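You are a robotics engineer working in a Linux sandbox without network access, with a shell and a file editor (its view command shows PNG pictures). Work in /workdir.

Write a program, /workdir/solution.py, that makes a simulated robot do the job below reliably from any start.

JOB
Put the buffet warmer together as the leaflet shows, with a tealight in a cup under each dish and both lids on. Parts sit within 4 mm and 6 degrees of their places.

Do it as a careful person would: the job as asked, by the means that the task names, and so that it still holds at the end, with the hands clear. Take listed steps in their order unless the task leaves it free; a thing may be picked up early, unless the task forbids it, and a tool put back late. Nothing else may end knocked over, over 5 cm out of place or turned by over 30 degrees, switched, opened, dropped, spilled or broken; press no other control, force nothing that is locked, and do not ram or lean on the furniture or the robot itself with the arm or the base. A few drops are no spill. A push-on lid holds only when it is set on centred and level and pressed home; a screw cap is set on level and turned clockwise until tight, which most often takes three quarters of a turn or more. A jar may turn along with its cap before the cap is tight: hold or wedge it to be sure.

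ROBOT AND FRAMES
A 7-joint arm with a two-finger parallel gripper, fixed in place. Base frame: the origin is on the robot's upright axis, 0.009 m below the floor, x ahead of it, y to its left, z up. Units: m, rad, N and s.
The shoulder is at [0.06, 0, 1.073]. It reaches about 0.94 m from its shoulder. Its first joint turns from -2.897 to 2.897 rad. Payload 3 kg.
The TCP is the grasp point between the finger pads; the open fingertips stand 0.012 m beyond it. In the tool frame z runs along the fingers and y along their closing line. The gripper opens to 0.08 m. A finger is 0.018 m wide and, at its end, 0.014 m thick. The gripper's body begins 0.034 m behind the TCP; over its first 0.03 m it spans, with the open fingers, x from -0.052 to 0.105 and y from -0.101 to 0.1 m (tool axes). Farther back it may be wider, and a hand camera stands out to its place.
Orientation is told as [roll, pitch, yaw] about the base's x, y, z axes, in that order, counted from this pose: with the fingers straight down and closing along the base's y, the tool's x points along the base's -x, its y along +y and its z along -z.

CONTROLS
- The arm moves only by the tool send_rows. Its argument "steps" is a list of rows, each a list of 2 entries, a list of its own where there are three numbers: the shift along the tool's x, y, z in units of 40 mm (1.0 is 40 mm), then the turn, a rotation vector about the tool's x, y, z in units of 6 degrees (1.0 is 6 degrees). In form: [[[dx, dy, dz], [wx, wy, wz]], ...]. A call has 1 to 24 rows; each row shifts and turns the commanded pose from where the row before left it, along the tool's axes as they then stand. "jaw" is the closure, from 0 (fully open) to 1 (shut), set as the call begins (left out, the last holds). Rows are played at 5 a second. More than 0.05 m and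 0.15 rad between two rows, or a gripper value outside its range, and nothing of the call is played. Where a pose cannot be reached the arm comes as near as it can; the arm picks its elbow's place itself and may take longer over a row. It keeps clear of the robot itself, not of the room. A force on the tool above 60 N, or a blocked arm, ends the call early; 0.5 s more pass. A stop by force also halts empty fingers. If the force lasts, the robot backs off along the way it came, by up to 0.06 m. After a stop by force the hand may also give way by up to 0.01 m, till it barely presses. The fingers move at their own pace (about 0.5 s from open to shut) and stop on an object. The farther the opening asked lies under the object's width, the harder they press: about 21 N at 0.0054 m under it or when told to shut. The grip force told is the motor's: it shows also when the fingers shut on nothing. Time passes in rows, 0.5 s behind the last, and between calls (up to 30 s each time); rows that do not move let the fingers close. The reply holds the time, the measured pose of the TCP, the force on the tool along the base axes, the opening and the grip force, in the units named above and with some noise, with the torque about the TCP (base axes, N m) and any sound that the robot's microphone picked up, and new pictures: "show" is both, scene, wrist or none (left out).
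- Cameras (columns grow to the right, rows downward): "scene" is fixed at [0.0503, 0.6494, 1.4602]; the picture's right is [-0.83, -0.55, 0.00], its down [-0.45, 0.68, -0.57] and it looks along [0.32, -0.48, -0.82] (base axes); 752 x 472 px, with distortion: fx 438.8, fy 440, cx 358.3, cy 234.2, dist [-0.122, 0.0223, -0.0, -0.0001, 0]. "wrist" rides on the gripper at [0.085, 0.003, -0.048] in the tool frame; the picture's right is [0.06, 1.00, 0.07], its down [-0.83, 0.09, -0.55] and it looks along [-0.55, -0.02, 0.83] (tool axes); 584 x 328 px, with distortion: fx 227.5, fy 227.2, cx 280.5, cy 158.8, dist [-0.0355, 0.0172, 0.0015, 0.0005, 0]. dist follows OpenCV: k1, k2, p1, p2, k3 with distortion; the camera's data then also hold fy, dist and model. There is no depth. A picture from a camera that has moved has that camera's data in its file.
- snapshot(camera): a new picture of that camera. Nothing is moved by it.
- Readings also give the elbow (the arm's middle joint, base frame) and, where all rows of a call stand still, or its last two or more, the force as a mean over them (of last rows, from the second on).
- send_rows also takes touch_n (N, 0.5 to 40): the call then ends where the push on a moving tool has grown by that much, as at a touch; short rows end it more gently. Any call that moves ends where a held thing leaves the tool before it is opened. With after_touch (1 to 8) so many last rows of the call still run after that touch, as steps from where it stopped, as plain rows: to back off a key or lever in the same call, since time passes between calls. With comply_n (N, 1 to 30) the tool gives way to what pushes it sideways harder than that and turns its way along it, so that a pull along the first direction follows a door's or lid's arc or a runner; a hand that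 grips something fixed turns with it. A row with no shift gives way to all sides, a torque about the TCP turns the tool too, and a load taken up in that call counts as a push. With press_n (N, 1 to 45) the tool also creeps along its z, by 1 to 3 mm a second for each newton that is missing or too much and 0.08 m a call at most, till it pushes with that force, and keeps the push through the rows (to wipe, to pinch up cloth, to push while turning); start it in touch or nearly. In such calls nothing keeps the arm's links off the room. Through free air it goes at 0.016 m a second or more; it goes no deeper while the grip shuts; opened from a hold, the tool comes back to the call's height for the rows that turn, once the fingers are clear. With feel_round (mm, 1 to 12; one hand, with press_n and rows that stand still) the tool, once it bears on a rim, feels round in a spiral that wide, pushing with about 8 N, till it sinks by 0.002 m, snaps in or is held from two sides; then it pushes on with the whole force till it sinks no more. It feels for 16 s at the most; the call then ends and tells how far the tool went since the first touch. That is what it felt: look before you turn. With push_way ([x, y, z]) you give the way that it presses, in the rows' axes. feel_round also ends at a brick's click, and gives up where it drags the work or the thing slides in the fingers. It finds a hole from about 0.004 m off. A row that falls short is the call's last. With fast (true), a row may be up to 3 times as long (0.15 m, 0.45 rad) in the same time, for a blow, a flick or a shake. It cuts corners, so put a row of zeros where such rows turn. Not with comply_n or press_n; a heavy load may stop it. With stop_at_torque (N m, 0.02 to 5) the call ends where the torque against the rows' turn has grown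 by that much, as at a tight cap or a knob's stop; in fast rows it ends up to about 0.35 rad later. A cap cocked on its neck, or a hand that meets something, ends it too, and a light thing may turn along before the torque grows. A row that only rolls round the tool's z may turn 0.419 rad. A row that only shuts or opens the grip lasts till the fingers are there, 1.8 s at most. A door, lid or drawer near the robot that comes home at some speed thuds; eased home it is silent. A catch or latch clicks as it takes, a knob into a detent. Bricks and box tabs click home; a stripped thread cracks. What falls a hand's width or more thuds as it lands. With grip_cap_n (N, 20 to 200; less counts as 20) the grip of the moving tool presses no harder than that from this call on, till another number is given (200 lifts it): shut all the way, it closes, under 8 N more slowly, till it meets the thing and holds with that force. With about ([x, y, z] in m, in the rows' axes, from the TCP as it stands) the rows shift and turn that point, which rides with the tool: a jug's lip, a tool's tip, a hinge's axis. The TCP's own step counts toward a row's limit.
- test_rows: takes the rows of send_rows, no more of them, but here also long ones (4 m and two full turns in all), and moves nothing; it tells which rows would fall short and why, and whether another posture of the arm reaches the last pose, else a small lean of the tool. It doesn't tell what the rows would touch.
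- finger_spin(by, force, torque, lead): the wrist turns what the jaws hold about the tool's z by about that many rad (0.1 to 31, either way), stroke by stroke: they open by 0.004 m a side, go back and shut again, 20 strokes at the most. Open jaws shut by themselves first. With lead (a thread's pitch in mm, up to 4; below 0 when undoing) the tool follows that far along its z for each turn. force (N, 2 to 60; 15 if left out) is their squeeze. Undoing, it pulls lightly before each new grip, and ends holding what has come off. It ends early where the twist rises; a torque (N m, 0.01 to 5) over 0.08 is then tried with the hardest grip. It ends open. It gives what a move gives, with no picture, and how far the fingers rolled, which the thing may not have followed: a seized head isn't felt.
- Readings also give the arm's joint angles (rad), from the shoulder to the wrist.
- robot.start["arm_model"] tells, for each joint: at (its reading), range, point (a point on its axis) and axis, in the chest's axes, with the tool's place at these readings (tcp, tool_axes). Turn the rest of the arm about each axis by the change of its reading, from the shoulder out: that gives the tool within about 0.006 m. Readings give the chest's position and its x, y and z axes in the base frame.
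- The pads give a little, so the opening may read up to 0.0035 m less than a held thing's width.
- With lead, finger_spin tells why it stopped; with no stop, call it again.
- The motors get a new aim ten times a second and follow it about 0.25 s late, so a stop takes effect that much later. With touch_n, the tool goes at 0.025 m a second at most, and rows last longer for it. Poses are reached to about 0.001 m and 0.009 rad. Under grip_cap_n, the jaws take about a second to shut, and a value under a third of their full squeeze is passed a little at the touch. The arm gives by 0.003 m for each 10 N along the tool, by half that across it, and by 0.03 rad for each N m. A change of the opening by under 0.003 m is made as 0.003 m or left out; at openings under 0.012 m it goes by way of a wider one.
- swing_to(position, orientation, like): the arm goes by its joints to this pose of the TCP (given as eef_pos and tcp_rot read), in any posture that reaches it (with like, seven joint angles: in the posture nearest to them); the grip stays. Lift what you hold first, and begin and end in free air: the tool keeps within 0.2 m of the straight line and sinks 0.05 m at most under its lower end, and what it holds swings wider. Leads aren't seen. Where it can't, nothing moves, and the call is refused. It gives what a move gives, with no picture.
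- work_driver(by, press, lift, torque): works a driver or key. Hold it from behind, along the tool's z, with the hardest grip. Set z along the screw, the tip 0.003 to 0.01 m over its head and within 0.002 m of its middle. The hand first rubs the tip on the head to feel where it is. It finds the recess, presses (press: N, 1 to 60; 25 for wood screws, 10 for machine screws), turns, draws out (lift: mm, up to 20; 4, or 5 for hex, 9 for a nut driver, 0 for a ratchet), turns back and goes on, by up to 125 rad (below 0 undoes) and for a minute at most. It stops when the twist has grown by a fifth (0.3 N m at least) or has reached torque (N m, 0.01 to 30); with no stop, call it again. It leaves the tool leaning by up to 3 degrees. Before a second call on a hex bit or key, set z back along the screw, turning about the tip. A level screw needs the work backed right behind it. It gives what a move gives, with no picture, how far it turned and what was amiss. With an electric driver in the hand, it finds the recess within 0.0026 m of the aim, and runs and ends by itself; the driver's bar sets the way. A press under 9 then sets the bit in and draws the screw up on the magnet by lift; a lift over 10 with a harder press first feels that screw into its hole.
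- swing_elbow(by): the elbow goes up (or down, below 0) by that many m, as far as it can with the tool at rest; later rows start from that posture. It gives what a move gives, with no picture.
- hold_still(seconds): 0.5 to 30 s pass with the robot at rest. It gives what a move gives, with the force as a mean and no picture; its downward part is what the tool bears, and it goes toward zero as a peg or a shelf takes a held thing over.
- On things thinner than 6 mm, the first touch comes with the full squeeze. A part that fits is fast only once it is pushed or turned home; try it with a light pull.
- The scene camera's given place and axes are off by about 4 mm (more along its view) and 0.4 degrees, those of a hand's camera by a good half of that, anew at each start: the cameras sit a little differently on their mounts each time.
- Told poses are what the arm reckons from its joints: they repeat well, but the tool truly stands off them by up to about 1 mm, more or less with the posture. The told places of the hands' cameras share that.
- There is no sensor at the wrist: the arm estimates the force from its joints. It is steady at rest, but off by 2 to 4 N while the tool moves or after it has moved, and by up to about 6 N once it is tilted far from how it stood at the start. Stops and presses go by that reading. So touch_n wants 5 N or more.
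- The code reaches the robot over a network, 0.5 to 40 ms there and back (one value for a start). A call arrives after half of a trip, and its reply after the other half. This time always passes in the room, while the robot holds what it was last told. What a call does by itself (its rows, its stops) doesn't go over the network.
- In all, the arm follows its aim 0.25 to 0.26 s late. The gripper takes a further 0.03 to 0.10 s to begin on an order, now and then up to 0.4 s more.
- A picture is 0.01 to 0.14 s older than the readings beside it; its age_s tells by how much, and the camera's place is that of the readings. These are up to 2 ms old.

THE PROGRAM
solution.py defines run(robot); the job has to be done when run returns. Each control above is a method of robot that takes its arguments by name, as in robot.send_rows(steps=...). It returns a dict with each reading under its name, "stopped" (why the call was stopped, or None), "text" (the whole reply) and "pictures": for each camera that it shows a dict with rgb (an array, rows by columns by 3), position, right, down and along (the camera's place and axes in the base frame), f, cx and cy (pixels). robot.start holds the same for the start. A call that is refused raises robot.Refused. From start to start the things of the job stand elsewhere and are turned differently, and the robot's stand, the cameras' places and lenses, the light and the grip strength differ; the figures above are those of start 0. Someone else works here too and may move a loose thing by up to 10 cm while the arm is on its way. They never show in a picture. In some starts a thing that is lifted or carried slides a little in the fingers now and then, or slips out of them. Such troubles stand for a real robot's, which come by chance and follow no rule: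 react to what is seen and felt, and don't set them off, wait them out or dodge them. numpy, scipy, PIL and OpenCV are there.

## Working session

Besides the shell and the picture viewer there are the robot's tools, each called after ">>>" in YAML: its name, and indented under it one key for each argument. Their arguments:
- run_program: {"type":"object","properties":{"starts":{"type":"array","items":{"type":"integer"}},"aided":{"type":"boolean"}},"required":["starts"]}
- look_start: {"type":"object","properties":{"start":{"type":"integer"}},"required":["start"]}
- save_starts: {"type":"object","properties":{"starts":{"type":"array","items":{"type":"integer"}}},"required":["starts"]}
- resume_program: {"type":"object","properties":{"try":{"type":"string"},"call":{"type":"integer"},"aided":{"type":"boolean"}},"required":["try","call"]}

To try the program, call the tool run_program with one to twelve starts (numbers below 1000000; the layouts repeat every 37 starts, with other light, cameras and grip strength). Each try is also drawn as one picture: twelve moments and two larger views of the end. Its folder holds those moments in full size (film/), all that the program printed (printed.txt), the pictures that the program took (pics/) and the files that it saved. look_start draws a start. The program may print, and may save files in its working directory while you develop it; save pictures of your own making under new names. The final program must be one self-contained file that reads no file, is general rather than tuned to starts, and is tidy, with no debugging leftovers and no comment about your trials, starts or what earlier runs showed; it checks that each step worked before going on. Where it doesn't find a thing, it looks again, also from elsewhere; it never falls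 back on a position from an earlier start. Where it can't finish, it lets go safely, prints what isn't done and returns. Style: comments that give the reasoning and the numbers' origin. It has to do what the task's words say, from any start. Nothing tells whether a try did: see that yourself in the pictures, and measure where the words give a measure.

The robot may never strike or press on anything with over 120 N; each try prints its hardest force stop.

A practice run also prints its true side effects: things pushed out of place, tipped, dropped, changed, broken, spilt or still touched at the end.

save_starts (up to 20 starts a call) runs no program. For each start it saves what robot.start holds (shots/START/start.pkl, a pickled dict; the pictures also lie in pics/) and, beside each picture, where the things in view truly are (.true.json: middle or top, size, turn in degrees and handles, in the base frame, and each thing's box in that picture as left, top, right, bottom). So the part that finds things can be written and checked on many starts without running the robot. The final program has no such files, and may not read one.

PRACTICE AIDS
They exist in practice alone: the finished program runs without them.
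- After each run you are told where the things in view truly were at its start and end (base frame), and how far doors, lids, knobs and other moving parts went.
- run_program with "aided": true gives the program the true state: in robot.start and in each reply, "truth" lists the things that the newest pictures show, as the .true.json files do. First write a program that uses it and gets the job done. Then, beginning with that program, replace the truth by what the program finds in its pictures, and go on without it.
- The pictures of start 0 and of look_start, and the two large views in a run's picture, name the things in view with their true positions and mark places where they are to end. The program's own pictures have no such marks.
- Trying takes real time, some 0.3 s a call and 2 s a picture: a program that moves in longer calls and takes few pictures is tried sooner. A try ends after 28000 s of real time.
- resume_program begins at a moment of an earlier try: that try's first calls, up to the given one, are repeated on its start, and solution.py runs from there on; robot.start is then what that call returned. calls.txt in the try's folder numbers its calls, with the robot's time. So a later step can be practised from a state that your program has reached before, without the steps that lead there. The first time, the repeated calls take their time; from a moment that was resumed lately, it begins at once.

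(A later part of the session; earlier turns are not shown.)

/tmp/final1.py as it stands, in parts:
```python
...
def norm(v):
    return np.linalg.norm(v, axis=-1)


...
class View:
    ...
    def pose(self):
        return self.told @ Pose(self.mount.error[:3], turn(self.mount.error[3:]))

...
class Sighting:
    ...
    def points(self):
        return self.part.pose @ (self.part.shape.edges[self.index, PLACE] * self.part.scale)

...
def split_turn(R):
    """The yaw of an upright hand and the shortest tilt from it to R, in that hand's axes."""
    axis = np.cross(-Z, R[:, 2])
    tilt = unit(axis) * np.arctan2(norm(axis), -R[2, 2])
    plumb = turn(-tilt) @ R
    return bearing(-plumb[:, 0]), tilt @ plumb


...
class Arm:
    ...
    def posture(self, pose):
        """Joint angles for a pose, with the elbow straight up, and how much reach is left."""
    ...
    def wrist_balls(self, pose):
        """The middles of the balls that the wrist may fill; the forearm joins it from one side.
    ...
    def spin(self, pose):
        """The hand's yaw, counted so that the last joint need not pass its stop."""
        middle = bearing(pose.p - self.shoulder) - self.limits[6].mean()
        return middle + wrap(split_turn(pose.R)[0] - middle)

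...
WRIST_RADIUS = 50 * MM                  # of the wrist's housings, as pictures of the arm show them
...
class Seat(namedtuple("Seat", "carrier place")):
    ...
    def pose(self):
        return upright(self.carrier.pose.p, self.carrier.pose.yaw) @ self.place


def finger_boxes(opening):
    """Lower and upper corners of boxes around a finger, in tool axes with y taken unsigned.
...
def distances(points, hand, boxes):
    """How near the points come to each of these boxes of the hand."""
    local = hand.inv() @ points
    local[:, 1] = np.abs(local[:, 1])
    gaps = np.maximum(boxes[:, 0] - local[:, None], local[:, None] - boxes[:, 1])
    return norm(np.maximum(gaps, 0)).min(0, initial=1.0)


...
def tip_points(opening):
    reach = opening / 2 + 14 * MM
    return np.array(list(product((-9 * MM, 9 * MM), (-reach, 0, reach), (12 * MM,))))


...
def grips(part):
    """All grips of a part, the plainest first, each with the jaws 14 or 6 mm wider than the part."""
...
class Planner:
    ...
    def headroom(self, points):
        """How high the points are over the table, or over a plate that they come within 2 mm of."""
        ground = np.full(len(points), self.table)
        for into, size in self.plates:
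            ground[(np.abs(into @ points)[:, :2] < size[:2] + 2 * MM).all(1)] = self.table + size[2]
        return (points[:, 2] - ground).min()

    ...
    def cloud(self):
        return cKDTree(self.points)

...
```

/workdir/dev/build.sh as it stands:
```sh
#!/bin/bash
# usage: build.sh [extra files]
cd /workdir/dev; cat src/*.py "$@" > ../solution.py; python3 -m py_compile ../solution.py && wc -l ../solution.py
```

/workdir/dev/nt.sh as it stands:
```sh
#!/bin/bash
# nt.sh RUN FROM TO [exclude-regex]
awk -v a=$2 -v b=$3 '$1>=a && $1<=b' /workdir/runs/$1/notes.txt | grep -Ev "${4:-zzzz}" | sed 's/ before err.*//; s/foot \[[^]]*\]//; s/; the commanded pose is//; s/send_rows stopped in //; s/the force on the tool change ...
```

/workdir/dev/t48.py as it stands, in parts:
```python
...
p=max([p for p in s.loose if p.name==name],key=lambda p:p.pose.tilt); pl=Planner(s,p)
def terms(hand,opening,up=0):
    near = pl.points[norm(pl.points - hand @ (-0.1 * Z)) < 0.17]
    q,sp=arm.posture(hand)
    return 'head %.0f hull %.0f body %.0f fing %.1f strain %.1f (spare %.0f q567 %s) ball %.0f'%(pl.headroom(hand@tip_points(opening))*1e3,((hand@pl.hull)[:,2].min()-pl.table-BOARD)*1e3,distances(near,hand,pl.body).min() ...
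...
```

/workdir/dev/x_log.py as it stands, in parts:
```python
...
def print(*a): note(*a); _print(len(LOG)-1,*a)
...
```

>>> run_program:
  starts: [20,21,22,23,24,25,26,27,28,29]
  aided: false

```text
start 20: the program ran to its end; ended at 722 s after 418 calls; force stops 0; side effects: none; picture: runs/048_start20/film.png
truly, at the start (base frame, m): warmer base middle [0.545, 0.373, 0.762], turned -53.0 degrees; top frame middle [0.4, 0.254, 0.763], turned -44.0 degrees; side panel middle [0.69, 0.133, 0.81], turned -34.0 degrees; burner cup middle [0.578, 0.013, 0.764], turned 12.0 degrees; tealight middle [0.551, 0.149, 0.768], turned 165.0 degrees; small steel dish middle [0.291, 0.63, 0.781], turned -66.0 degrees; small steel lid middle [0.379, 0.539, 0.773], turned 117.0 degrees; side panel middle [0.729, 0.183, 0.81], turned 125.0 degrees; burner cup middle [0.732, 0.029, 0.756], turned -47.0 degrees; tealight middle [0.665, 0.095, 0.768], turned 31.0 degrees; small steel dish middle [0.149, 0.582, 0.781], turned -62.0 degrees; small steel lid middle [0.205, 0.459, 0.773], turned -68.0 degrees; serving board middle [0.261, 0.554, 0.753], turned -62.0 degrees
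truly, at the end (base frame, m): warmer base middle [0.545, 0.373, 0.762], turned -53.0 degrees; top frame middle [0.545, 0.374, 0.869], turned -53.0 degrees; side panel middle [0.618, 0.278, 0.811], turned 37.0 degrees; burner cup middle [0.512, 0.418, 0.765], turned 83.0 degrees; tealight middle [0.579, 0.328, 0.773], turned 172.0 degrees; small steel dish middle [0.511, 0.417, 0.835], turned -53.0 degrees; small steel lid middle [0.579, 0.33, 0.87], turned 126.0 degrees; side panel middle [0.471, 0.469, 0.811], turned -143.0 degrees; burner cup middle [0.579, 0.329, 0.765], turned 25.0 degrees; tealight middle [0.512, 0.418, 0.773], turned 60.0 degrees; small steel dish middle [0.579, 0.33, 0.835], turned -53.0 degrees; small steel lid middle [0.511, 0.418, 0.87], turned -52.0 degrees; serving board middle [0.261, 0.554, 0.753], turned -62.0 degrees; buffet warmer leaflet middle [0.763, 0.547, 0.881], turned -34.0 degrees
The buffet warmer is complete.

start 21: the program ran to its end; ended at 771 s after 427 calls; force stops 0; side effects: none; picture: runs/048_start21/film.png
truly, at the start (base frame, m): warmer base middle [0.77, 0.137, 0.753], turned -85.0 degrees; top frame middle [0.575, 0.136, 0.754], turned -89.0 degrees; side panel middle [0.735, -0.111, 0.802], turned 91.0 degrees; burner cup middle [0.676, -0.323, 0.747], turned 27.0 degrees; tealight middle [0.651, -0.073, 0.759], turned 116.0 degrees; small steel dish middle [0.595, 0.553, 0.773], turned -169.0 degrees; small steel lid middle [0.793, 0.492, 0.764], turned -79.0 degrees; side panel middle [0.781, -0.12, 0.802], turned 96.0 degrees; burner cup middle [0.797, -0.238, 0.747], turned 9.0 degrees; tealight middle [0.684, -0.227, 0.759], turned 11.0 degrees; small steel dish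 middle [0.724, 0.364, 0.773], turned 82.0 degrees; small steel lid middle [0.557, 0.416, 0.764], turned -78.0 degrees; serving board middle [0.657, 0.463, 0.744], turned -103.0 degrees
truly, at the end (base frame, m): warmer base middle [0.77, 0.137, 0.753], turned -85.0 degrees; top frame middle [0.77, 0.138, 0.861], turned -85.0 degrees; side panel middle [0.76, 0.259, 0.803], turned -175.0 degrees; burner cup middle [0.776, 0.081, 0.756], turned 67.0 degrees; tealight middle [0.764, 0.194, 0.764], turned 123.0 degrees; small steel dish middle [0.766, 0.194, 0.827], turned -85.0 degrees; small steel lid middle [0.777, 0.082, 0.863], turned -85.0 degrees; side panel middle [0.782, 0.016, 0.803], turned -175.0 degrees; burner cup middle [0.765, 0.195, 0.756], turned 139.0 degrees; tealight middle [0.776, 0.081, 0.764], turned 2.0 degrees; small steel dish middle [0.776, 0.082, 0.827], turned 95.0 degrees; small steel lid middle [0.765, 0.194, 0.863], turned -85.0 degrees; serving board middle [0.657, 0.463, 0.744], turned -103.0 degrees; buffet warmer leaflet middle [0.963, 0.077, 0.872], turned -86.0 degrees
The buffet warmer is complete.

start 22: the program ran to its end; ended at 714 s after 404 calls; force stops 0; side effects: none; picture: runs/048_start22/film.png
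truly, at the start (base frame, m): warmer base middle [0.456, 0.519, 0.756], turned -48.0 degrees; top frame middle [0.35, 0.387, 0.757], turned -51.0 degrees; side panel middle [0.625, 0.303, 0.802], turned 154.0 degrees; burner cup middle [0.529, 0.277, 0.758], turned 13.0 degrees; tealight middle [0.509, 0.226, 0.762], turned 74.0 degrees; small steel dish middle [0.17, 0.822, 0.775], turned 94.0 degrees; small steel lid middle [0.049, 0.678, 0.767], turned 178.0 degrees; side panel middle [0.667, 0.335, 0.802], turned 128.0 degrees; burner cup middle [0.671, 0.188, 0.751], turned 34.0 degrees; tealight middle [0.597, 0.253, 0.762], turned -73.0 degrees; small steel dish middle [0.171, 0.587, 0.775], turned -18.0 degrees; small steel lid middle [0.277, 0.683, 0.767], turned 129.0 degrees; serving board middle [0.158, 0.692, 0.747], turned -45.0 degrees
truly, at the end (base frame, m): warmer base middle [0.456, 0.519, 0.756], turned -48.0 degrees; top frame middle [0.456, 0.518, 0.859], turned -49.0 degrees; side panel middle [0.532, 0.432, 0.803], turned -138.0 degrees; burner cup middle [0.492, 0.479, 0.759], turned 30.0 degrees; tealight middle [0.492, 0.479, 0.767], turned 89.0 degrees; small steel dish middle [0.421, 0.558, 0.827], turned 132.0 degrees; small steel lid middle [0.491, 0.478, 0.86], turned 131.0 degrees; side panel middle [0.379, 0.605, 0.803], turned -138.0 degrees; burner cup middle [0.421, 0.56, 0.759], turned 137.0 degrees; tealight middle [0.422, 0.559, 0.767], turned -98.0 degrees; small steel dish middle [0.491, 0.478, 0.827], turned -49.0 degrees; small steel lid middle [0.421, 0.559, 0.86], turned 131.0 degrees; serving board middle [0.158, 0.692, 0.747], turned -45.0 degrees; buffet warmer leaflet middle [0.65, 0.717, 0.876], turned -55.0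 degrees
The buffet warmer is complete.

start 23: the program ran to its end; ended at 1068 s after 619 calls; force stops 0; side effects: none; picture: runs/048_start23/film.png
truly, at the start (base frame, m): warmer base middle [0.737, 0.169, 0.746], turned -77.0 degrees; top frame middle [0.554, 0.133, 0.748], turned -79.0 degrees; side panel middle [0.724, -0.095, 0.792], turned 81.0 degrees; burner cup middle [0.598, -0.088, 0.749], turned 63.0 degrees; tealight middle [0.683, -0.093, 0.752], turned -84.0 degrees; small steel dish middle [0.536, 0.505, 0.765], turned 113.0 degrees; small steel lid middle [0.74, 0.567, 0.757], turned 167.0 degrees; side panel middle [0.787, -0.105, 0.792], turned 92.0 degrees; burner cup middle [0.65, -0.231, 0.741], turned -133.0 degrees; tealight middle [0.653, -0.167, 0.752], turned -41.0 degrees; small steel dish middle [0.701, 0.39, 0.765], turned 65.0 degrees; small steel lid middle [0.552, 0.367, 0.757], turned 167.0 degrees; slotted board middle [0.694, -0.108, 0.745], turned -88.0 degrees
truly, at the end (base frame, m): warmer base middle [0.737, 0.169, 0.746], turned -77.0 degrees; top frame middle [0.737, 0.17, 0.847], turned -77.0 degrees; side panel middle [0.762, 0.059, 0.793], turned 13.0 degrees; burner cup middle [0.749, 0.118, 0.75], turned 75.0 degrees; small steel dish middle [0.75, 0.118, 0.815], turned 103.0 degrees; small steel lid middle [0.723, 0.222, 0.848], turned -78.0 degrees; side panel middle [0.711, 0.279, 0.793], turned -167.0 degrees; burner cup middle [0.724, 0.221, 0.75], turned -35.0 degrees; small steel dish middle [0.725, 0.221, 0.815], turned -78.0 degrees; small steel lid middle [0.749, 0.118, 0.848], turned 103.0 degrees; serving board middle [0.625, 0.466, 0.738], turned -76.0 degrees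; buffet warmer leaflet middle [0.998, 0.092, 0.867], turned -88.0 degrees
Setback: the dish does not go into its seat.
Setback: a dish is not where it should be.
Setback: the dish lay on its side.
The buffet warmer is complete.

start 24: the program ran to its end; ended at 775 s after 439 calls; force stops 0; side effects: none; picture: runs/048_start24/film.png
truly, at the start (base frame, m): warmer base middle [0.518, 0.56, 0.744], turned -39.0 degrees; top frame middle [0.399, 0.412, 0.745], turned -47.0 degrees; side panel middle [0.7, 0.318, 0.791], turned 141.0 degrees; burner cup middle [0.591, 0.251, 0.746], turned 43.0 degrees; tealight middle [0.571, 0.305, 0.75], turned -56.0 degrees; small steel dish middle [0.237, 0.61, 0.762], turned -29.0 degrees; small steel lid middle [0.376, 0.727, 0.754], turned 156.0 degrees; side panel middle [0.741, 0.357, 0.791], turned 116.0 degrees; burner cup middle [0.671, 0.211, 0.746], turned -110.0 degrees; tealight middle [0.703, 0.155, 0.742], turned -178.0 degrees; small steel dish middle [0.135, 0.709, 0.762], turned -68.0 degrees; small steel lid middle [0.233, 0.811, 0.754], turned -121.0 degrees
truly, at the end (base frame, m): warmer base middle [0.518, 0.56, 0.744], turned -39.0 degrees; top frame middle [0.518, 0.559, 0.848], turned -39.0 degrees; side panel middle [0.427, 0.634, 0.792], turned -129.0 degrees; small steel dish middle [0.476, 0.594, 0.815], turned -39.0 degrees; small steel lid middle [0.476, 0.594, 0.849], turned -40.0 degrees; side panel middle [0.608, 0.486, 0.792], turned 51.0 degrees; small steel dish middle [0.559, 0.526, 0.815], turned -40.0 degrees; small steel lid middle [0.561, 0.526, 0.849], turned 141.0 degrees; slotted board middle [0.672, 0.295, 0.742], turned -44.0 degrees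; buffet warmer leaflet middle [0.751, 0.686, 0.864], turned -57.0 degrees
Setback: the part slipped out of the fingers.
The buffet warmer is complete.

start 25: the program ran to its end; ended at 1017 s after 588 calls; force stops 0; side effects: none; picture: runs/048_start25/film.png
truly, at the start (base frame, m): warmer base middle [0.498, 0.372, 0.745], turned -53.0 degrees; top frame middle [0.373, 0.269, 0.746], turned -47.0 degrees; side panel middle [0.644, 0.121, 0.791], turned 97.0 degrees; burner cup middle [0.536, 0.064, 0.747], turned 134.0 degrees; tealight middle [0.643, -0.019, 0.744], turned -114.0 degrees; small steel dish middle [0.279, 0.733, 0.763], turned 11.0 degrees; small steel lid middle [0.164, 0.574, 0.755], turned 66.0 degrees; side panel middle [0.681, 0.166, 0.791], turned 130.0 degrees; burner cup middle [0.712, 0.033, 0.74], turned -169.0 degrees; tealight middle [0.55, 0.177, 0.748], turned -51.0 degrees; small steel dish middle [0.331, 0.57, 0.763], turned -50.0 degrees; small steel lid middle [0.244, 0.462, 0.755], turned 115.0 degrees; slotted board middle [0.61, 0.106, 0.744], turned -50.0 degrees; serving board middle [0.262, 0.566, 0.736], turned -49.0 degrees
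truly, at the end (base frame, m): warmer base middle [0.497, 0.372, 0.745], turned -54.0 degrees; top frame middle [0.496, 0.371, 0.846], turned -54.0 degrees; side panel middle [0.429, 0.463, 0.792], turned -144.0 degrees; burner cup middle [0.466, 0.414, 0.748], turned 165.0 degrees; tealight middle [0.53, 0.329, 0.756], turned -34.0 degrees; small steel dish middle [0.527, 0.328, 0.815], turned -54.0 degrees; small steel lid middle [0.528, 0.329, 0.848], turned -54.0 degrees; side panel middle [0.564, 0.28, 0.792], turned -144.0 degrees; burner cup middle [0.529, 0.329, 0.748], turned 108.0 degrees; tealight middle [0.465, 0.413, 0.756], turned 40.0 degrees; small steel dish middle [0.466, 0.414, 0.815], turned 126.0 degrees; small steel lid middle [0.466, 0.415, 0.848], turned 126.0 degrees; serving board middle [0.262, 0.566, 0.736], turned -49.0 degrees
Setback: the part slipped out of the fingers.
The buffet warmer is complete.

start 26: the program ran to its end; ended at 1418 s after 633 calls; force stops 0; side effects: none; picture: runs/048_start26/film.png
truly, at the start (base frame, m): warmer base middle [0.569, 0.496, 0.745], turned -55.0 degrees; top frame middle [0.41, 0.376, 0.746], turned -48.0 degrees; side panel middle [0.721, 0.295, 0.792], turned 134.0 degrees; burner cup middle [0.582, 0.223, 0.747], turned 56.0 degrees; tealight middle [0.811, 0.208, 0.743], turned -39.0 degrees; small steel dish middle [0.171, 0.701, 0.764], turned -109.0 degrees; small steel lid middle [0.312, 0.77, 0.756], turned -150.0 degrees; side panel middle [0.741, 0.315, 0.792], turned 125.0 degrees; burner cup middle [0.625, 0.291, 0.747], turned -138.0 degrees; tealight middle [0.691, 0.183, 0.751], turned 83.0 degrees; small steel dish middle [0.373, 0.649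, 0.764], turned -140.0 degrees; small steel lid middle [0.263, 0.567, 0.756], turned 133.0 degrees; slotted board middle [0.687, 0.261, 0.743], turned -46.0 degrees
truly, at the end (base frame, m): warmer base middle [0.569, 0.497, 0.745], turned -55.0 degrees; top frame middle [0.41, 0.376, 0.746], turned -48.0 degrees; side panel middle [0.721, 0.295, 0.792], turned 134.0 degrees; burner cup middle [0.6, 0.452, 0.748], turned 124.0 degrees; tealight middle [0.811, 0.208, 0.743], turned -39.0 degrees; small steel dish middle [0.171, 0.701, 0.764], turned -109.0 degrees; small steel lid middle [0.312, 0.77, 0.756], turned -150.0 degrees; side panel middle [0.741, 0.315, 0.792], turned 125.0 degrees; burner cup middle [0.539, 0.541, 0.748], turned -115.0 degrees; tealight middle [0.6, 0.452, 0.756], turned 156.0 degrees; small steel dish middle [0.373, 0.649, 0.764], turned -140.0 degrees; small steel lid middle [0.263, 0.567, 0.756], turned 133.0 degrees; slotted board middle [0.687, 0.261, 0.743], turned -46.0 degrees; buffet warmer leaflet middle [0.814, 0.64, 0.865], turned -22.0 degrees; serving board middle [0.271, 0.653, 0.736], turned -53.0 degrees
Setback: the tealight does not yet sit right.
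Setback: the fingers missed the tealight.
Setback: the tealight does not yet sit right.
Setback: the fingers missed the tealight.
Setback: the fingers missed the tealight.
Setback: the fingers missed the tealight.
Setback: the fingers missed the tealight.
Setback: the tealight has been moved.
Setback: the fingers missed the tealight.
Setback: the fingers missed the tealight.
Setback: the fingers missed the tealight.
Setback: the fingers missed the tealight.
Setback: the fingers missed the tealight.
Setback: the fingers missed the tealight.
Setback: the fingers missed the tealight.
Setback: the tealight has been moved.
Setback: the tealight has been moved.
Setback: the fingers missed the tealight.
Setback: the fingers missed the tealight.
Setback: the fingers missed the tealight.
Stopped, because there were too many setbacks. Not done: 2 x tealight, 2 x panel, 1 x frame, 2 x dish, 2 x lid.

start 27: the program ran to its end; ended at 737 s after 411 calls; force stops 0; side effects: none; picture: runs/048_start27/film.png
truly, at the start (base frame, m): warmer base middle [0.451, 0.526, 0.757], turned -50.0 degrees; top frame middle [0.314, 0.382, 0.759], turned -25.0 degrees; side panel middle [0.624, 0.311, 0.803], turned 154.0 degrees; burner cup middle [0.57, 0.282, 0.76], turned -128.0 degrees; tealight middle [0.705, 0.209, 0.756], turned 56.0 degrees; small steel dish middle [0.138, 0.814, 0.774], turned -39.0 degrees; small steel lid middle [0.009, 0.608, 0.768], turned 118.0 degrees; side panel middle [0.642, 0.353, 0.803], turned 157.0 degrees; burner cup middle [0.581, 0.209, 0.76], turned 19.0 degrees; tealight middle [0.725, 0.281, 0.756], turned -37.0 degrees; small steel dish middle [0.192, 0.648, 0.776], turned -125.0 degrees; small steel lid middle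 [0.132, 0.528, 0.768], turned 90.0 degrees; serving board middle [0.12, 0.631, 0.748], turned -37.0 degrees
truly, at the end (base frame, m): warmer base middle [0.451, 0.526, 0.757], turned -50.0 degrees; top frame middle [0.451, 0.526, 0.859], turned -50.0 degrees; side panel middle [0.378, 0.614, 0.804], turned -140.0 degrees; burner cup middle [0.416, 0.567, 0.761], turned -49.0 degrees; tealight middle [0.418, 0.567, 0.768], turned 136.0 degrees; small steel dish middle [0.418, 0.567, 0.827], turned -49.0 degrees; small steel lid middle [0.417, 0.567, 0.861], turned 130.0 degrees; side panel middle [0.525, 0.438, 0.804], turned -140.0 degrees; burner cup middle [0.486, 0.485, 0.761], turned 32.0 degrees; tealight middle [0.486, 0.484, 0.768], turned -116.0 degrees; small steel dish middle [0.485, 0.484, 0.827], turned 129.0 degrees; small steel lid middle [0.485, 0.485, 0.861], turned 129.0 degrees; serving board middle [0.12, 0.631, 0.748], turned -37.0 degrees; buffet warmer leaflet middle [0.694, 0.639, 0.877], turned -27.0 degrees
The buffet warmer is complete.

start 28: the program ran to its end; ended at 1382 s after 634 calls; force stops 0; side effects: none; picture: runs/048_start28/film.png
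truly, at the start (base frame, m): warmer base middle [0.638, 0.474, 0.745], turned -59.0 degrees; top frame middle [0.502, 0.337, 0.746], turned -45.0 degrees; side panel middle [0.78, 0.212, 0.791], turned 144.0 degrees; burner cup middle [0.658, 0.162, 0.747], turned -54.0 degrees; tealight middle [0.881, 0.175, 0.743], turned -95.0 degrees; small steel dish middle [0.367, 0.718, 0.763], turned -106.0 degrees; small steel lid middle [0.472, 0.633, 0.755], turned 139.0 degrees; side panel middle [0.817, 0.267, 0.791], turned -46.0 degrees; burner cup middle [0.767, 0.07, 0.739], turned 2.0 degrees; tealight middle [0.695, 0.215, 0.751], turned -103.0 degrees; small steel dish middle [0.375, 0.519, 0.763], turned 136.0 degrees; small steel lid middle [0.258, 0.607, 0.755], turned 36.0 degrees; slotted board middle [0.748, 0.201, 0.743], turned -47.0 degrees
truly, at the end (base frame, m): warmer base middle [0.638, 0.474, 0.745], turned -59.0 degrees; top frame middle [0.502, 0.337, 0.746], turned -45.0 degrees; side panel middle [0.78, 0.212, 0.791], turned 144.0 degrees; burner cup middle [0.609, 0.52, 0.748], turned -51.0 degrees; tealight middle [0.881, 0.175, 0.743], turned -95.0 degrees; small steel dish middle [0.367, 0.718, 0.763], turned -106.0 degrees; small steel lid middle [0.472, 0.633, 0.755], turned 139.0 degrees; side panel middle [0.817, 0.267, 0.791], turned -46.0 degrees; burner cup middle [0.666, 0.427, 0.748], turned 63.0 degrees; tealight middle [0.666, 0.427, 0.756], turned -61.0 degrees; small steel dish middle [0.375, 0.519, 0.763], turned 136.0 degrees; small steel lid middle [0.258, 0.607, 0.755], turned 36.0 degrees; slotted board middle [0.748, 0.201, 0.743], turned -47.0 degrees; buffet warmer leaflet middle [0.905, 0.569, 0.865], turned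 -37.0 degrees
Setback: the tealight could not be gripped where it was.
Setback: the tealight could not be gripped where it was.
Setback: the tealight could not be gripped where it was.
Setback: the tealight could not be gripped where it was.
Setback: the tealight could not be gripped where it was.
Setback: the tealight could not be gripped where it was.
Setback: the tealight could not be gripped where it was.
Setback: the tealight could not be gripped where it was.
Setback: the tealight could not be gripped where it was.
Setback: the tealight could not be gripped where it was.
Setback: the tealight could not be gripped where it was.
Setback: the tealight could not be gripped where it was.
Setback: the tealight could not be gripped where it was.
Setback: the tealight could not be gripped where it was.
Setback: the tealight could not be gripped where it was.
Setback: the tealight could not be gripped where it was.
Setback: the tealight could not be gripped where it was.
Setback: the tealight could not be gripped where it was.
Setback: the tealight could not be gripped where it was.
Setback: the tealight could not be gripped where it was.
Stopped, because there were too many setbacks. Not done: 1 x tealight, 2 x panel, 1 x frame, 2 x dish, 2 x lid.

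start 29: the program ran to its end; ended at 919 s after 488 calls; force stops 0; side effects: none; picture: runs/048_start29/film.png
truly, at the start (base frame, m): warmer base middle [0.418, 0.556, 0.744], turned -56.0 degrees; top frame middle [0.271, 0.454, 0.745], turned -49.0 degrees; side panel middle [0.58, 0.373, 0.79], turned -67.0 degrees; burner cup middle [0.447, 0.294, 0.746], turned -136.0 degrees; tealight middle [0.517, 0.35, 0.75], turned 134.0 degrees; small steel dish middle [0.125, 0.833, 0.763], turned 6.0 degrees; small steel lid middle [0.013, 0.728, 0.755], turned 74.0 degrees; side panel middle [0.61, 0.398, 0.79], turned 119.0 degrees; burner cup middle [0.633, 0.225, 0.739], turned 135.0 degrees; tealight middle [0.516, 0.254, 0.75], turned -55.0 degrees; small steel dish middle [0.09, 0.605, 0.763], turned 39.0 degrees; small steel lid middle [0.213, 0.73, 0.755], turned 118.0 degrees; slotted board middle [0.549, 0.326, 0.743], turned -40.0 degrees
truly, at the end (base frame, m): warmer base middle [0.418, 0.556, 0.744], turned -56.0 degrees; top frame middle [0.419, 0.556, 0.846], turned -56.0 degrees; side panel middle [0.484, 0.461, 0.791], turned -146.0 degrees; burner cup middle [0.388, 0.6, 0.747], turned -101.0 degrees; tealight middle [0.389, 0.6, 0.755], turned 145.0 degrees; small steel dish middle [0.389, 0.601, 0.814], turned 124.0 degrees; small steel lid middle [0.449, 0.512, 0.848], turned -56.0 degrees; side panel middle [0.354, 0.652, 0.791], turned 34.0 degrees; burner cup middle [0.448, 0.512, 0.747], turned -160.0 degrees; tealight middle [0.448, 0.511, 0.755], turned -45.0 degrees; small steel dish middle [0.448, 0.511, 0.814], turned -56.0 degrees; small steel lid middle [0.389, 0.6, 0.848], turned 124.0 degrees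; serving board middle [0.121, 0.725, 0.735], turned -47.0 degrees; buffet warmer leaflet middle [0.55, 0.743, 0.864], turned -43.0 degrees
Setback: the part slipped out of the fingers.
Setback: the part slipped out of the fingers.
The buffet warmer is complete.
```

```bash
cd /workdir/dev; cat > h_few.py <<'E'
MOST_SETBACKS=4
E
./build.sh x_log.py h_few.py; ls ../runs/048_start26/pics | head -150 | tail -30; ls ../runs/048_start26
```

```text
2187 ../solution.py
272_wrist.json
272_wrist.png
274_wrist.json
274_wrist.png
276_wrist.json
276_wrist.png
280_wrist.json
280_wrist.png
282_wrist.json
282_wrist.png
287_wrist.json
287_wrist.png
302_wrist.json
302_wrist.png
305_wrist.json
305_wrist.png
307_wrist.json
307_wrist.png
309_wrist.json
309_wrist.png
312_wrist.json
312_wrist.png
314_wrist.json
314_wrist.png
319_wrist.json
319_wrist.png
332_wrist.json
332_wrist.png
334_wrist.json
334_wrist.png
calls.txt
film
film.png
pics
printed.txt
solution.py
```

>>> run_program:
  starts: [26,28,23,25]
  aided: true

```text
start 26: the program ran to its end; ended at 803 s after 445 calls; force stops 0; side effects: none; picture: runs/049_start26/film.png
truly, at the start (base frame, m): warmer base middle [0.569, 0.496, 0.745], turned -55.0 degrees; top frame middle [0.41, 0.376, 0.746], turned -48.0 degrees; side panel middle [0.721, 0.295, 0.792], turned 134.0 degrees; burner cup middle [0.582, 0.223, 0.747], turned 56.0 degrees; tealight middle [0.811, 0.208, 0.743], turned -39.0 degrees; small steel dish middle [0.171, 0.701, 0.764], turned -109.0 degrees; small steel lid middle [0.312, 0.77, 0.756], turned -150.0 degrees; side panel middle [0.741, 0.315, 0.792], turned 125.0 degrees; burner cup middle [0.625, 0.291, 0.747], turned -138.0 degrees; tealight middle [0.691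, 0.183, 0.751], turned 83.0 degrees; small steel dish middle [0.373, 0.649, 0.764], turned -140.0 degrees; small steel lid middle [0.263, 0.567, 0.756], turned 133.0 degrees; slotted board middle [0.687, 0.261, 0.743], turned -46.0 degrees
truly, at the end (base frame, m): warmer base middle [0.569, 0.496, 0.745], turned -55.0 degrees; top frame middle [0.57, 0.496, 0.849], turned -55.0 degrees; side panel middle [0.502, 0.591, 0.793], turned -145.0 degrees; burner cup middle [0.538, 0.541, 0.748], turned 115.0 degrees; small steel dish middle [0.538, 0.539, 0.816], turned 125.0 degrees; small steel lid middle [0.601, 0.452, 0.85], turned 125.0 degrees; side panel middle [0.637, 0.401, 0.793], turned -145.0 degrees; burner cup middle [0.601, 0.452, 0.748], turned -132.0 degrees; small steel dish middle [0.6, 0.452, 0.816], turned 125.0 degrees; small steel lid middle [0.539, 0.54, 0.85], turned 125.0 degrees; serving board middle [0.271, 0.653, 0.736], turned -53.0 degrees; buffet warmer leaflet middle [0.814, 0.64, 0.865], turned -22.0 degrees
244 Setback: the frame has been moved.
422 Setback: the lid does not yet sit right.
442 The buffet warmer is complete.
445 c -0,0,z17 -0,1,z17|t 0,1,z25 0,2,z25|p 1,-0,z64 0,1,z64|f 1,1,z122|d 2,-1,z88 -1,0,z88|l -0,1,z123 1,1,z123

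start 28: the program ran to its end; ended at 607 s after 268 calls; force stops 0; side effects: none; picture: runs/049_start28/film.png
truly, at the start (base frame, m): warmer base middle [0.638, 0.474, 0.745], turned -59.0 degrees; top frame middle [0.502, 0.337, 0.746], turned -45.0 degrees; side panel middle [0.78, 0.212, 0.791], turned 144.0 degrees; burner cup middle [0.658, 0.162, 0.747], turned -54.0 degrees; tealight middle [0.881, 0.175, 0.743], turned -95.0 degrees; small steel dish middle [0.367, 0.718, 0.763], turned -106.0 degrees; small steel lid middle [0.472, 0.633, 0.755], turned 139.0 degrees; side panel middle [0.817, 0.267, 0.791], turned -46.0 degrees; burner cup middle [0.767, 0.07, 0.739], turned 2.0 degrees; tealight middle [0.695, 0.215, 0.751], turned -103.0 degrees; small steel dish middle [0.375, 0.519, 0.763], turned 136.0 degrees; small steel lid middle [0.258, 0.607, 0.755], turned 36.0 degrees; slotted board middle [0.748, 0.201, 0.743], turned -47.0 degrees
truly, at the end (base frame, m): warmer base middle [0.638, 0.474, 0.745], turned -59.0 degrees; top frame middle [0.502, 0.337, 0.746], turned -45.0 degrees; side panel middle [0.78, 0.211, 0.791], turned 144.0 degrees; burner cup middle [0.666, 0.428, 0.748], turned -52.0 degrees; tealight middle [0.881, 0.175, 0.743], turned -95.0 degrees; small steel dish middle [0.367, 0.718, 0.763], turned -106.0 degrees; small steel lid middle [0.472, 0.633, 0.755], turned 139.0 degrees; side panel middle [0.817, 0.267, 0.791], turned -46.0 degrees; burner cup middle [0.61, 0.52, 0.748], turned 64.0 degrees; tealight middle [0.61, 0.52, 0.756], turned -47.0 degrees; small steel dish middle [0.375, 0.519, 0.763], turned 136.0 degrees; small steel lid middle [0.258, 0.607, 0.755], turned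 36.0 degrees; slotted board middle [0.748, 0.201, 0.743], turned -47.0 degrees; buffet warmer leaflet middle [0.905, 0.569, 0.865], turned -37.0 degrees
136 Setback: the tealight could not be gripped where it was.
187 Setback: the tealight could not be gripped where it was.
239 Setback: the tealight could not be gripped where it was.
265 Setback: the tealight could not be gripped where it was.
265 Stopped, because there were too many setbacks. Not done: 1 x tealight, 2 x panel, 1 x frame, 2 x dish, 2 x lid.
268 c -0,0,z17 0,-0,z17|t 327,54,z12 0,-0,z25|p 183,-14,z62 154,47,z62|f 47,-187,z15|d -295,-107,z33 -120,-202,z33|l -168,-60,z24 -256,-257,z24

start 23: the program ran to its end; ended at 813 s after 478 calls; force stops 0; side effects: none; picture: runs/049_start23/film.png
truly, at the start (base frame, m): warmer base middle [0.737, 0.169, 0.746], turned -77.0 degrees; top frame middle [0.554, 0.133, 0.748], turned -79.0 degrees; side panel middle [0.724, -0.095, 0.792], turned 81.0 degrees; burner cup middle [0.598, -0.088, 0.749], turned 63.0 degrees; tealight middle [0.683, -0.093, 0.752], turned -84.0 degrees; small steel dish middle [0.536, 0.505, 0.765], turned 113.0 degrees; small steel lid middle [0.74, 0.567, 0.757], turned 167.0 degrees; side panel middle [0.787, -0.105, 0.792], turned 92.0 degrees; burner cup middle [0.65, -0.231, 0.741], turned -133.0 degrees; tealight middle [0.653, -0.167, 0.752], turned -41.0 degrees; small steel dish middle [0.701, 0.39, 0.765], turned 65.0 degrees; small steel lid middle [0.552, 0.367, 0.757], turned 167.0 degrees; slotted board middle [0.694, -0.108, 0.745], turned -88.0 degrees
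truly, at the end (base frame, m): warmer base middle [0.737, 0.17, 0.746], turned -77.0 degrees; top frame middle [0.737, 0.17, 0.847], turned -77.0 degrees; side panel middle [0.762, 0.06, 0.793], turned 13.0 degrees; burner cup middle [0.749, 0.118, 0.75], turned 78.0 degrees; small steel dish middle [0.725, 0.22, 0.815], turned 103.0 degrees; small steel lid middle [0.725, 0.221, 0.848], turned -77.0 degrees; side panel middle [0.712, 0.28, 0.793], turned -167.0 degrees; burner cup middle [0.725, 0.221, 0.75], turned -33.0 degrees; small steel dish middle [0.749, 0.119, 0.815], turned 104.0 degrees; small steel lid middle [0.749, 0.119, 0.848], turned 104.0 degrees; serving board middle [0.625, 0.466, 0.738], turned -76.0 degrees; buffet warmer leaflet middle [0.998, 0.092, 0.867], turned -88.0 degrees
475 The buffet warmer is complete.
478 c 0,-0,z17 1,-0,z17|t 1,-0,z25 0,-0,z25|p -0,-0,z64 0,0,z64|f 0,0,z122|d 2,-0,z87 -1,0,z87|l 1,-0,z123 -1,0,z123

start 25: the program ran to its end; ended at 1007 s after 582 calls; force stops 0; side effects: none; picture: runs/049_start25/film.png
truly, at the start (base frame, m): warmer base middle [0.498, 0.372, 0.745], turned -53.0 degrees; top frame middle [0.373, 0.269, 0.746], turned -47.0 degrees; side panel middle [0.644, 0.121, 0.791], turned 97.0 degrees; burner cup middle [0.536, 0.064, 0.747], turned 134.0 degrees; tealight middle [0.643, -0.019, 0.744], turned -114.0 degrees; small steel dish middle [0.279, 0.733, 0.763], turned 11.0 degrees; small steel lid middle [0.164, 0.574, 0.755], turned 66.0 degrees; side panel middle [0.681, 0.166, 0.791], turned 130.0 degrees; burner cup middle [0.712, 0.033, 0.74], turned -169.0 degrees; tealight middle [0.55, 0.177, 0.748], turned -51.0 degrees; small steel dish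 middle [0.331, 0.57, 0.763], turned -50.0 degrees; small steel lid middle [0.244, 0.462, 0.755], turned 115.0 degrees; slotted board middle [0.61, 0.106, 0.744], turned -50.0 degrees; serving board middle [0.262, 0.566, 0.736], turned -49.0 degrees
truly, at the end (base frame, m): warmer base middle [0.498, 0.373, 0.745], turned -53.0 degrees; top frame middle [0.498, 0.372, 0.846], turned -53.0 degrees; side panel middle [0.43, 0.465, 0.792], turned 37.0 degrees; burner cup middle [0.531, 0.331, 0.748], turned 143.0 degrees; tealight middle [0.53, 0.331, 0.756], turned -40.0 degrees; small steel dish middle [0.466, 0.416, 0.815], turned -53.0 degrees; small steel lid middle [0.529, 0.33, 0.848], turned -53.0 degrees; side panel middle [0.566, 0.281, 0.792], turned -143.0 degrees; burner cup middle [0.466, 0.416, 0.748], turned 128.0 degrees; tealight middle [0.467, 0.416, 0.756], turned 22.0 degrees; small steel dish middle [0.53, 0.33, 0.815], turned -53.0 degrees; small steel lid middle [0.466, 0.415, 0.848], turned 126.0 degrees; serving board middle [0.262, 0.566, 0.736], turned -49.0 degrees
185 Setback: the part slipped out of the fingers.
394 Setback: the dish does not go into its seat.
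579 The buffet warmer is complete.
582 c 0,1,z17 -0,0,z17|t -1,0,z26 0,1,z26|p -0,1,z64 0,-1,z64|f 1,-1,z122|d -0,0,z89 0,-0,z89|l -0,-1,z124 1,-0,z124
```

View /workdir/runs/048_start23/film.png

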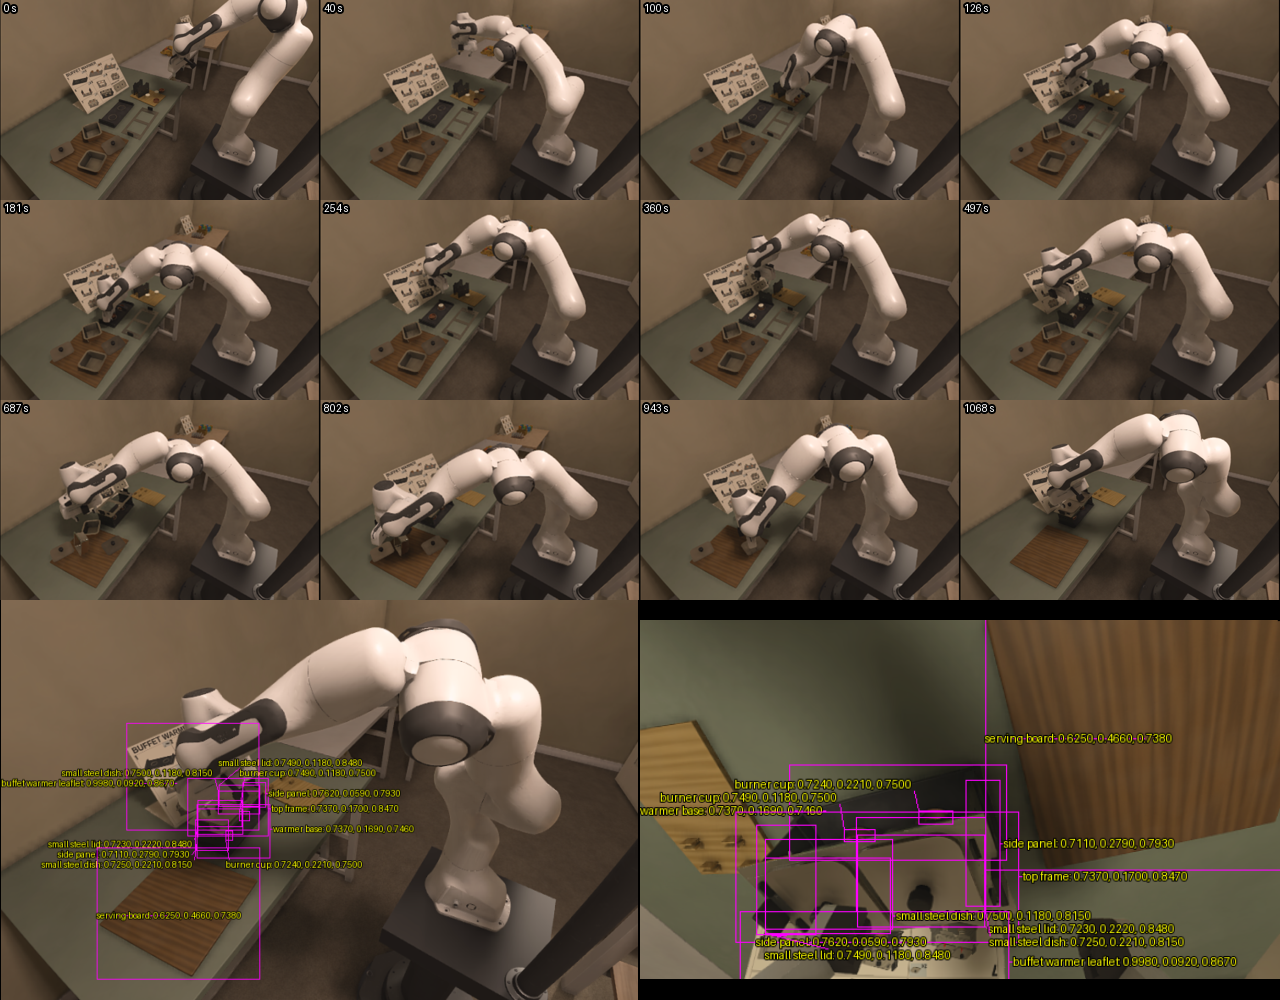

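```bash
cd /workdir/dev; ./build.sh x_log.py; cat t48.py; ./nt.sh 049_start28 128 150; python3 ev.py 049_start28:track:136:tealight
```

```text
2186 ../solution.py
from mkresume import *
run,call=sys.argv[1],int(sys.argv[2]); name=sys.argv[3]; ST=state(run,call,*sys.argv[4:]); R=Run(run)
b=restore(types.SimpleNamespace(start=R.LOG[call][2]),ST); s=b.scene; arm=b.arm
p=max([p for p in s.loose if p.name==name],key=lambda p:p.pose.tilt); pl=Planner(s,p)
def terms(hand,opening,up=0):
    near = pl.points[norm(pl.points - hand @ (-0.1 * Z)) < 0.17]
    q,sp=arm.posture(hand)
    return 'head %.0f hull %.0f body %.0f fing %.1f strain %.1f (spare %.0f q567 %s) ball %.0f'%(pl.headroom(hand@tip_points(opening))*1e3,((hand@pl.hull)[:,2].min()-pl.table-BOARD)*1e3,distances(near,hand,pl.body).min()*1e3,distances(near,hand.shifted(up*Z),finger_boxes(opening)).min()*1e3,arm.strain(hand),sp*1e3,q[4:].round(1),(pl.cloud.query(arm.wrist_balls(hand))[0].min()-WRIST_RADIUS)*1e3)
if __name__=='__main__':
  for g in grips(p):
    h=p.pose@g.hand
    if -h.R[2,2]>.55 and g.opening-g.width>.01 and abs(h.R[2,1])<.5:
        print((g.hand.p*1e3).round(),'lean %.0f'%np.degrees(split_turn(g.hand.R)[1][1]),terms(h,g.opening))
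        if pl.cost(h,g.opening,99)<99:
          for seat in b.free_seats(name):
            for y in (0,np.pi): print('     ',terms(seat.pose@upright((0,0,0),y)@release(p,g.hand,g.width,np.zeros(3))@g.hand,g.width+.01,.007))
128 track tealight 2 0.95 [0.2,0.2,-0.1] err [-0.2,0.4,-0.3] tilt 1.8/0
128   seat tealight [0.7,-0.2,0.8] tilt 1.8 yaw 1.0
136 track tealight 2 0.89 [-0.1,-0.1,0.1] err [-1.2,-0.1,0.1] tilt 1.0/0
136 Setback: the tealight could not be gripped where it was.
138 STOCK
```

View /workdir/view/ev.png

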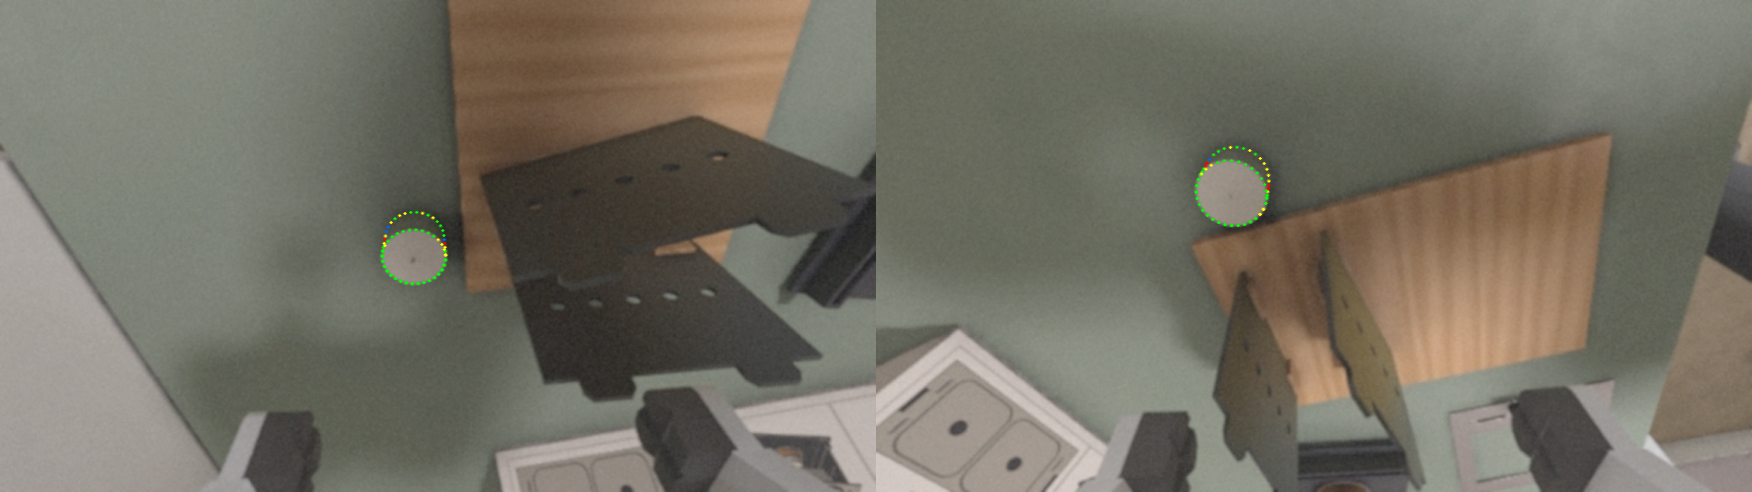

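```bash
cd /workdir/dev; sed -i 's/pl.table-BOARD)/pl.table-.008)/' t48.py; cat > t56.py <<'E'
from t48 import *
out=[]
for g in grips(p):
    h=p.pose@g.hand; near = pl.points[norm(pl.points - h @ (-0.1 * Z)) < 0.17]; q,sp=arm.posture(h)
    if g.opening-g.width>.01 or sp<-.03: continue
    m=[pl.headroom(h@tip_points(g.opening))*1e3+2,((h@pl.hull)[:,2].min()-pl.table-.008)*1e3-1.5,distances(near,h,pl.body).min()*1e3-2,distances(near,h,finger_boxes(g.opening)).min()*1e3-.5,(pl.cloud.query(arm.wrist_balls(h))[0].min()-WRIST_RADIUS)*1e3]
    out.append((min(m),min(m[:4]),sp*1e3,g,h))
def show(L):
    for m,_,sp,g,h in L: print((g.hand.p*1e3).round(),'yaw %.0f lean %.0f'%(np.degrees(arm.spin(h)),np.degrees(split_turn(g.hand.R)[1][1])),terms(h,g.opening))
print('clear, best reach'); show(sorted([o for o in out if o[0]>0],key=lambda o:-o[2])[:8])
print('clear but ball, best reach'); show(sorted([o for o in out if o[1]>0],key=lambda o:-o[2])[:8])
print(p.pose.p,[(q.name,q.pose.p.round(3),np.degrees(q.pose.yaw).round()) for q in s.loose+s.fixtures if q.name in('panel','board','leaflet')],arm.shoulder,arm.links,arm.wrist)
E
python3 t56.py 049_start28 136 tealight
```

```text
clear, best reach
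[ 0.  0. 28.] yaw 146 lean 10 head 14 hull 48 body 2 fing 17.5 strain inf (spare -15 q567 [-0.1  1.1 -2.3]) ball 51
[ 0.  0. 28.] yaw -34 lean -10 head 14 hull 48 body 2 fing 17.5 strain inf (spare -15 q567 [-0.1  1.1  0.9]) ball 51
[ 6. -1. 28.] yaw 146 lean 10 head 14 hull 48 body 8 fing 22.5 strain inf (spare -19 q567 [-0.1  1.1 -2.3]) ball 51
[ 6. -1. 28.] yaw -34 lean -10 head 14 hull 48 body 3 fing 22.5 strain inf (spare -19 q567 [-0.1  1.1  0.9]) ball 51
[ 6. -1. 23.] yaw 146 lean 10 head 9 hull 43 body 7 fing 21.2 strain inf (spare -19 q567 [-0.1  1.1 -2.3]) ball 46
[ 6. -1. 23.] yaw -34 lean -10 head 9 hull 43 body 3 fing 21.2 strain inf (spare -19 q567 [-0.1  1.1  0.9]) ball 46
[ 2. -5. 29.] yaw -93 lean 35 head 14 hull 27 body 8 fing 9.9 strain inf (spare -21 q567 [0.7 1.2 1.4]) ball 100
[ 2. -5. 29.] yaw 86 lean -30 head 14 hull 10 body 4 fing 9.1 strain inf (spare -21 q567 [ 0.6  1.1 -1.6]) ball 95
clear but ball, best reach
[ 0.  0. 28.] yaw 146 lean 10 head 14 hull 48 body 2 fing 17.5 strain inf (spare -15 q567 [-0.1  1.1 -2.3]) ball 51
[ 0.  0. 28.] yaw -34 lean -10 head 14 hull 48 body 2 fing 17.5 strain inf (spare -15 q567 [-0.1  1.1  0.9]) ball 51
[ 6. -1. 28.] yaw 146 lean 10 head 14 hull 48 body 8 fing 22.5 strain inf (spare -19 q567 [-0.1  1.1 -2.3]) ball 51
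[ 6. -1. 28.] yaw -34 lean -10 head 14 hull 48 body 3 fing 22.5 strain inf (spare -19 q567 [-0.1  1.1  0.9]) ball 51
[ 6. -1. 23.] yaw 146 lean 10 head 9 hull 43 body 7 fing 21.2 strain inf (spare -19 q567 [-0.1  1.1 -2.3]) ball 46
[ 6. -1. 23.] yaw -34 lean -10 head 9 hull 43 body 3 fing 21.2 strain inf (spare -19 q567 [-0.1  1.1  0.9]) ball 46
[ 2. -5. 29.] yaw -93 lean 35 head 14 hull 27 body 8 fing 9.9 strain inf (spare -21 q567 [0.7 1.2 1.4]) ball 100
[ 2. -5. 29.] yaw 86 lean -30 head 14 hull 10 body 4 fing 9.1 strain inf (spare -21 q567 [ 0.6  1.1 -1.6]) ball 95
[0.8799 0.1751 0.732 ] [('panel', array([0.816, 0.267, 0.739]), np.float64(133.0)), ('panel', array([0.779, 0.212, 0.74 ]), np.float64(144.0)), ('board', array([0.747, 0.201, 0.731]), np.float64(-47.0)), ('leaflet', array([0.846, 0.492, 0.734]), np.float64(-37.0))] [0.0598 0.0001 1.073 ] (np.float64(0.32657037526389315), np.float64(0.3927555346522822)) (np.float64(0.2070006171242297), np.float64(0.08804092520008434))
```

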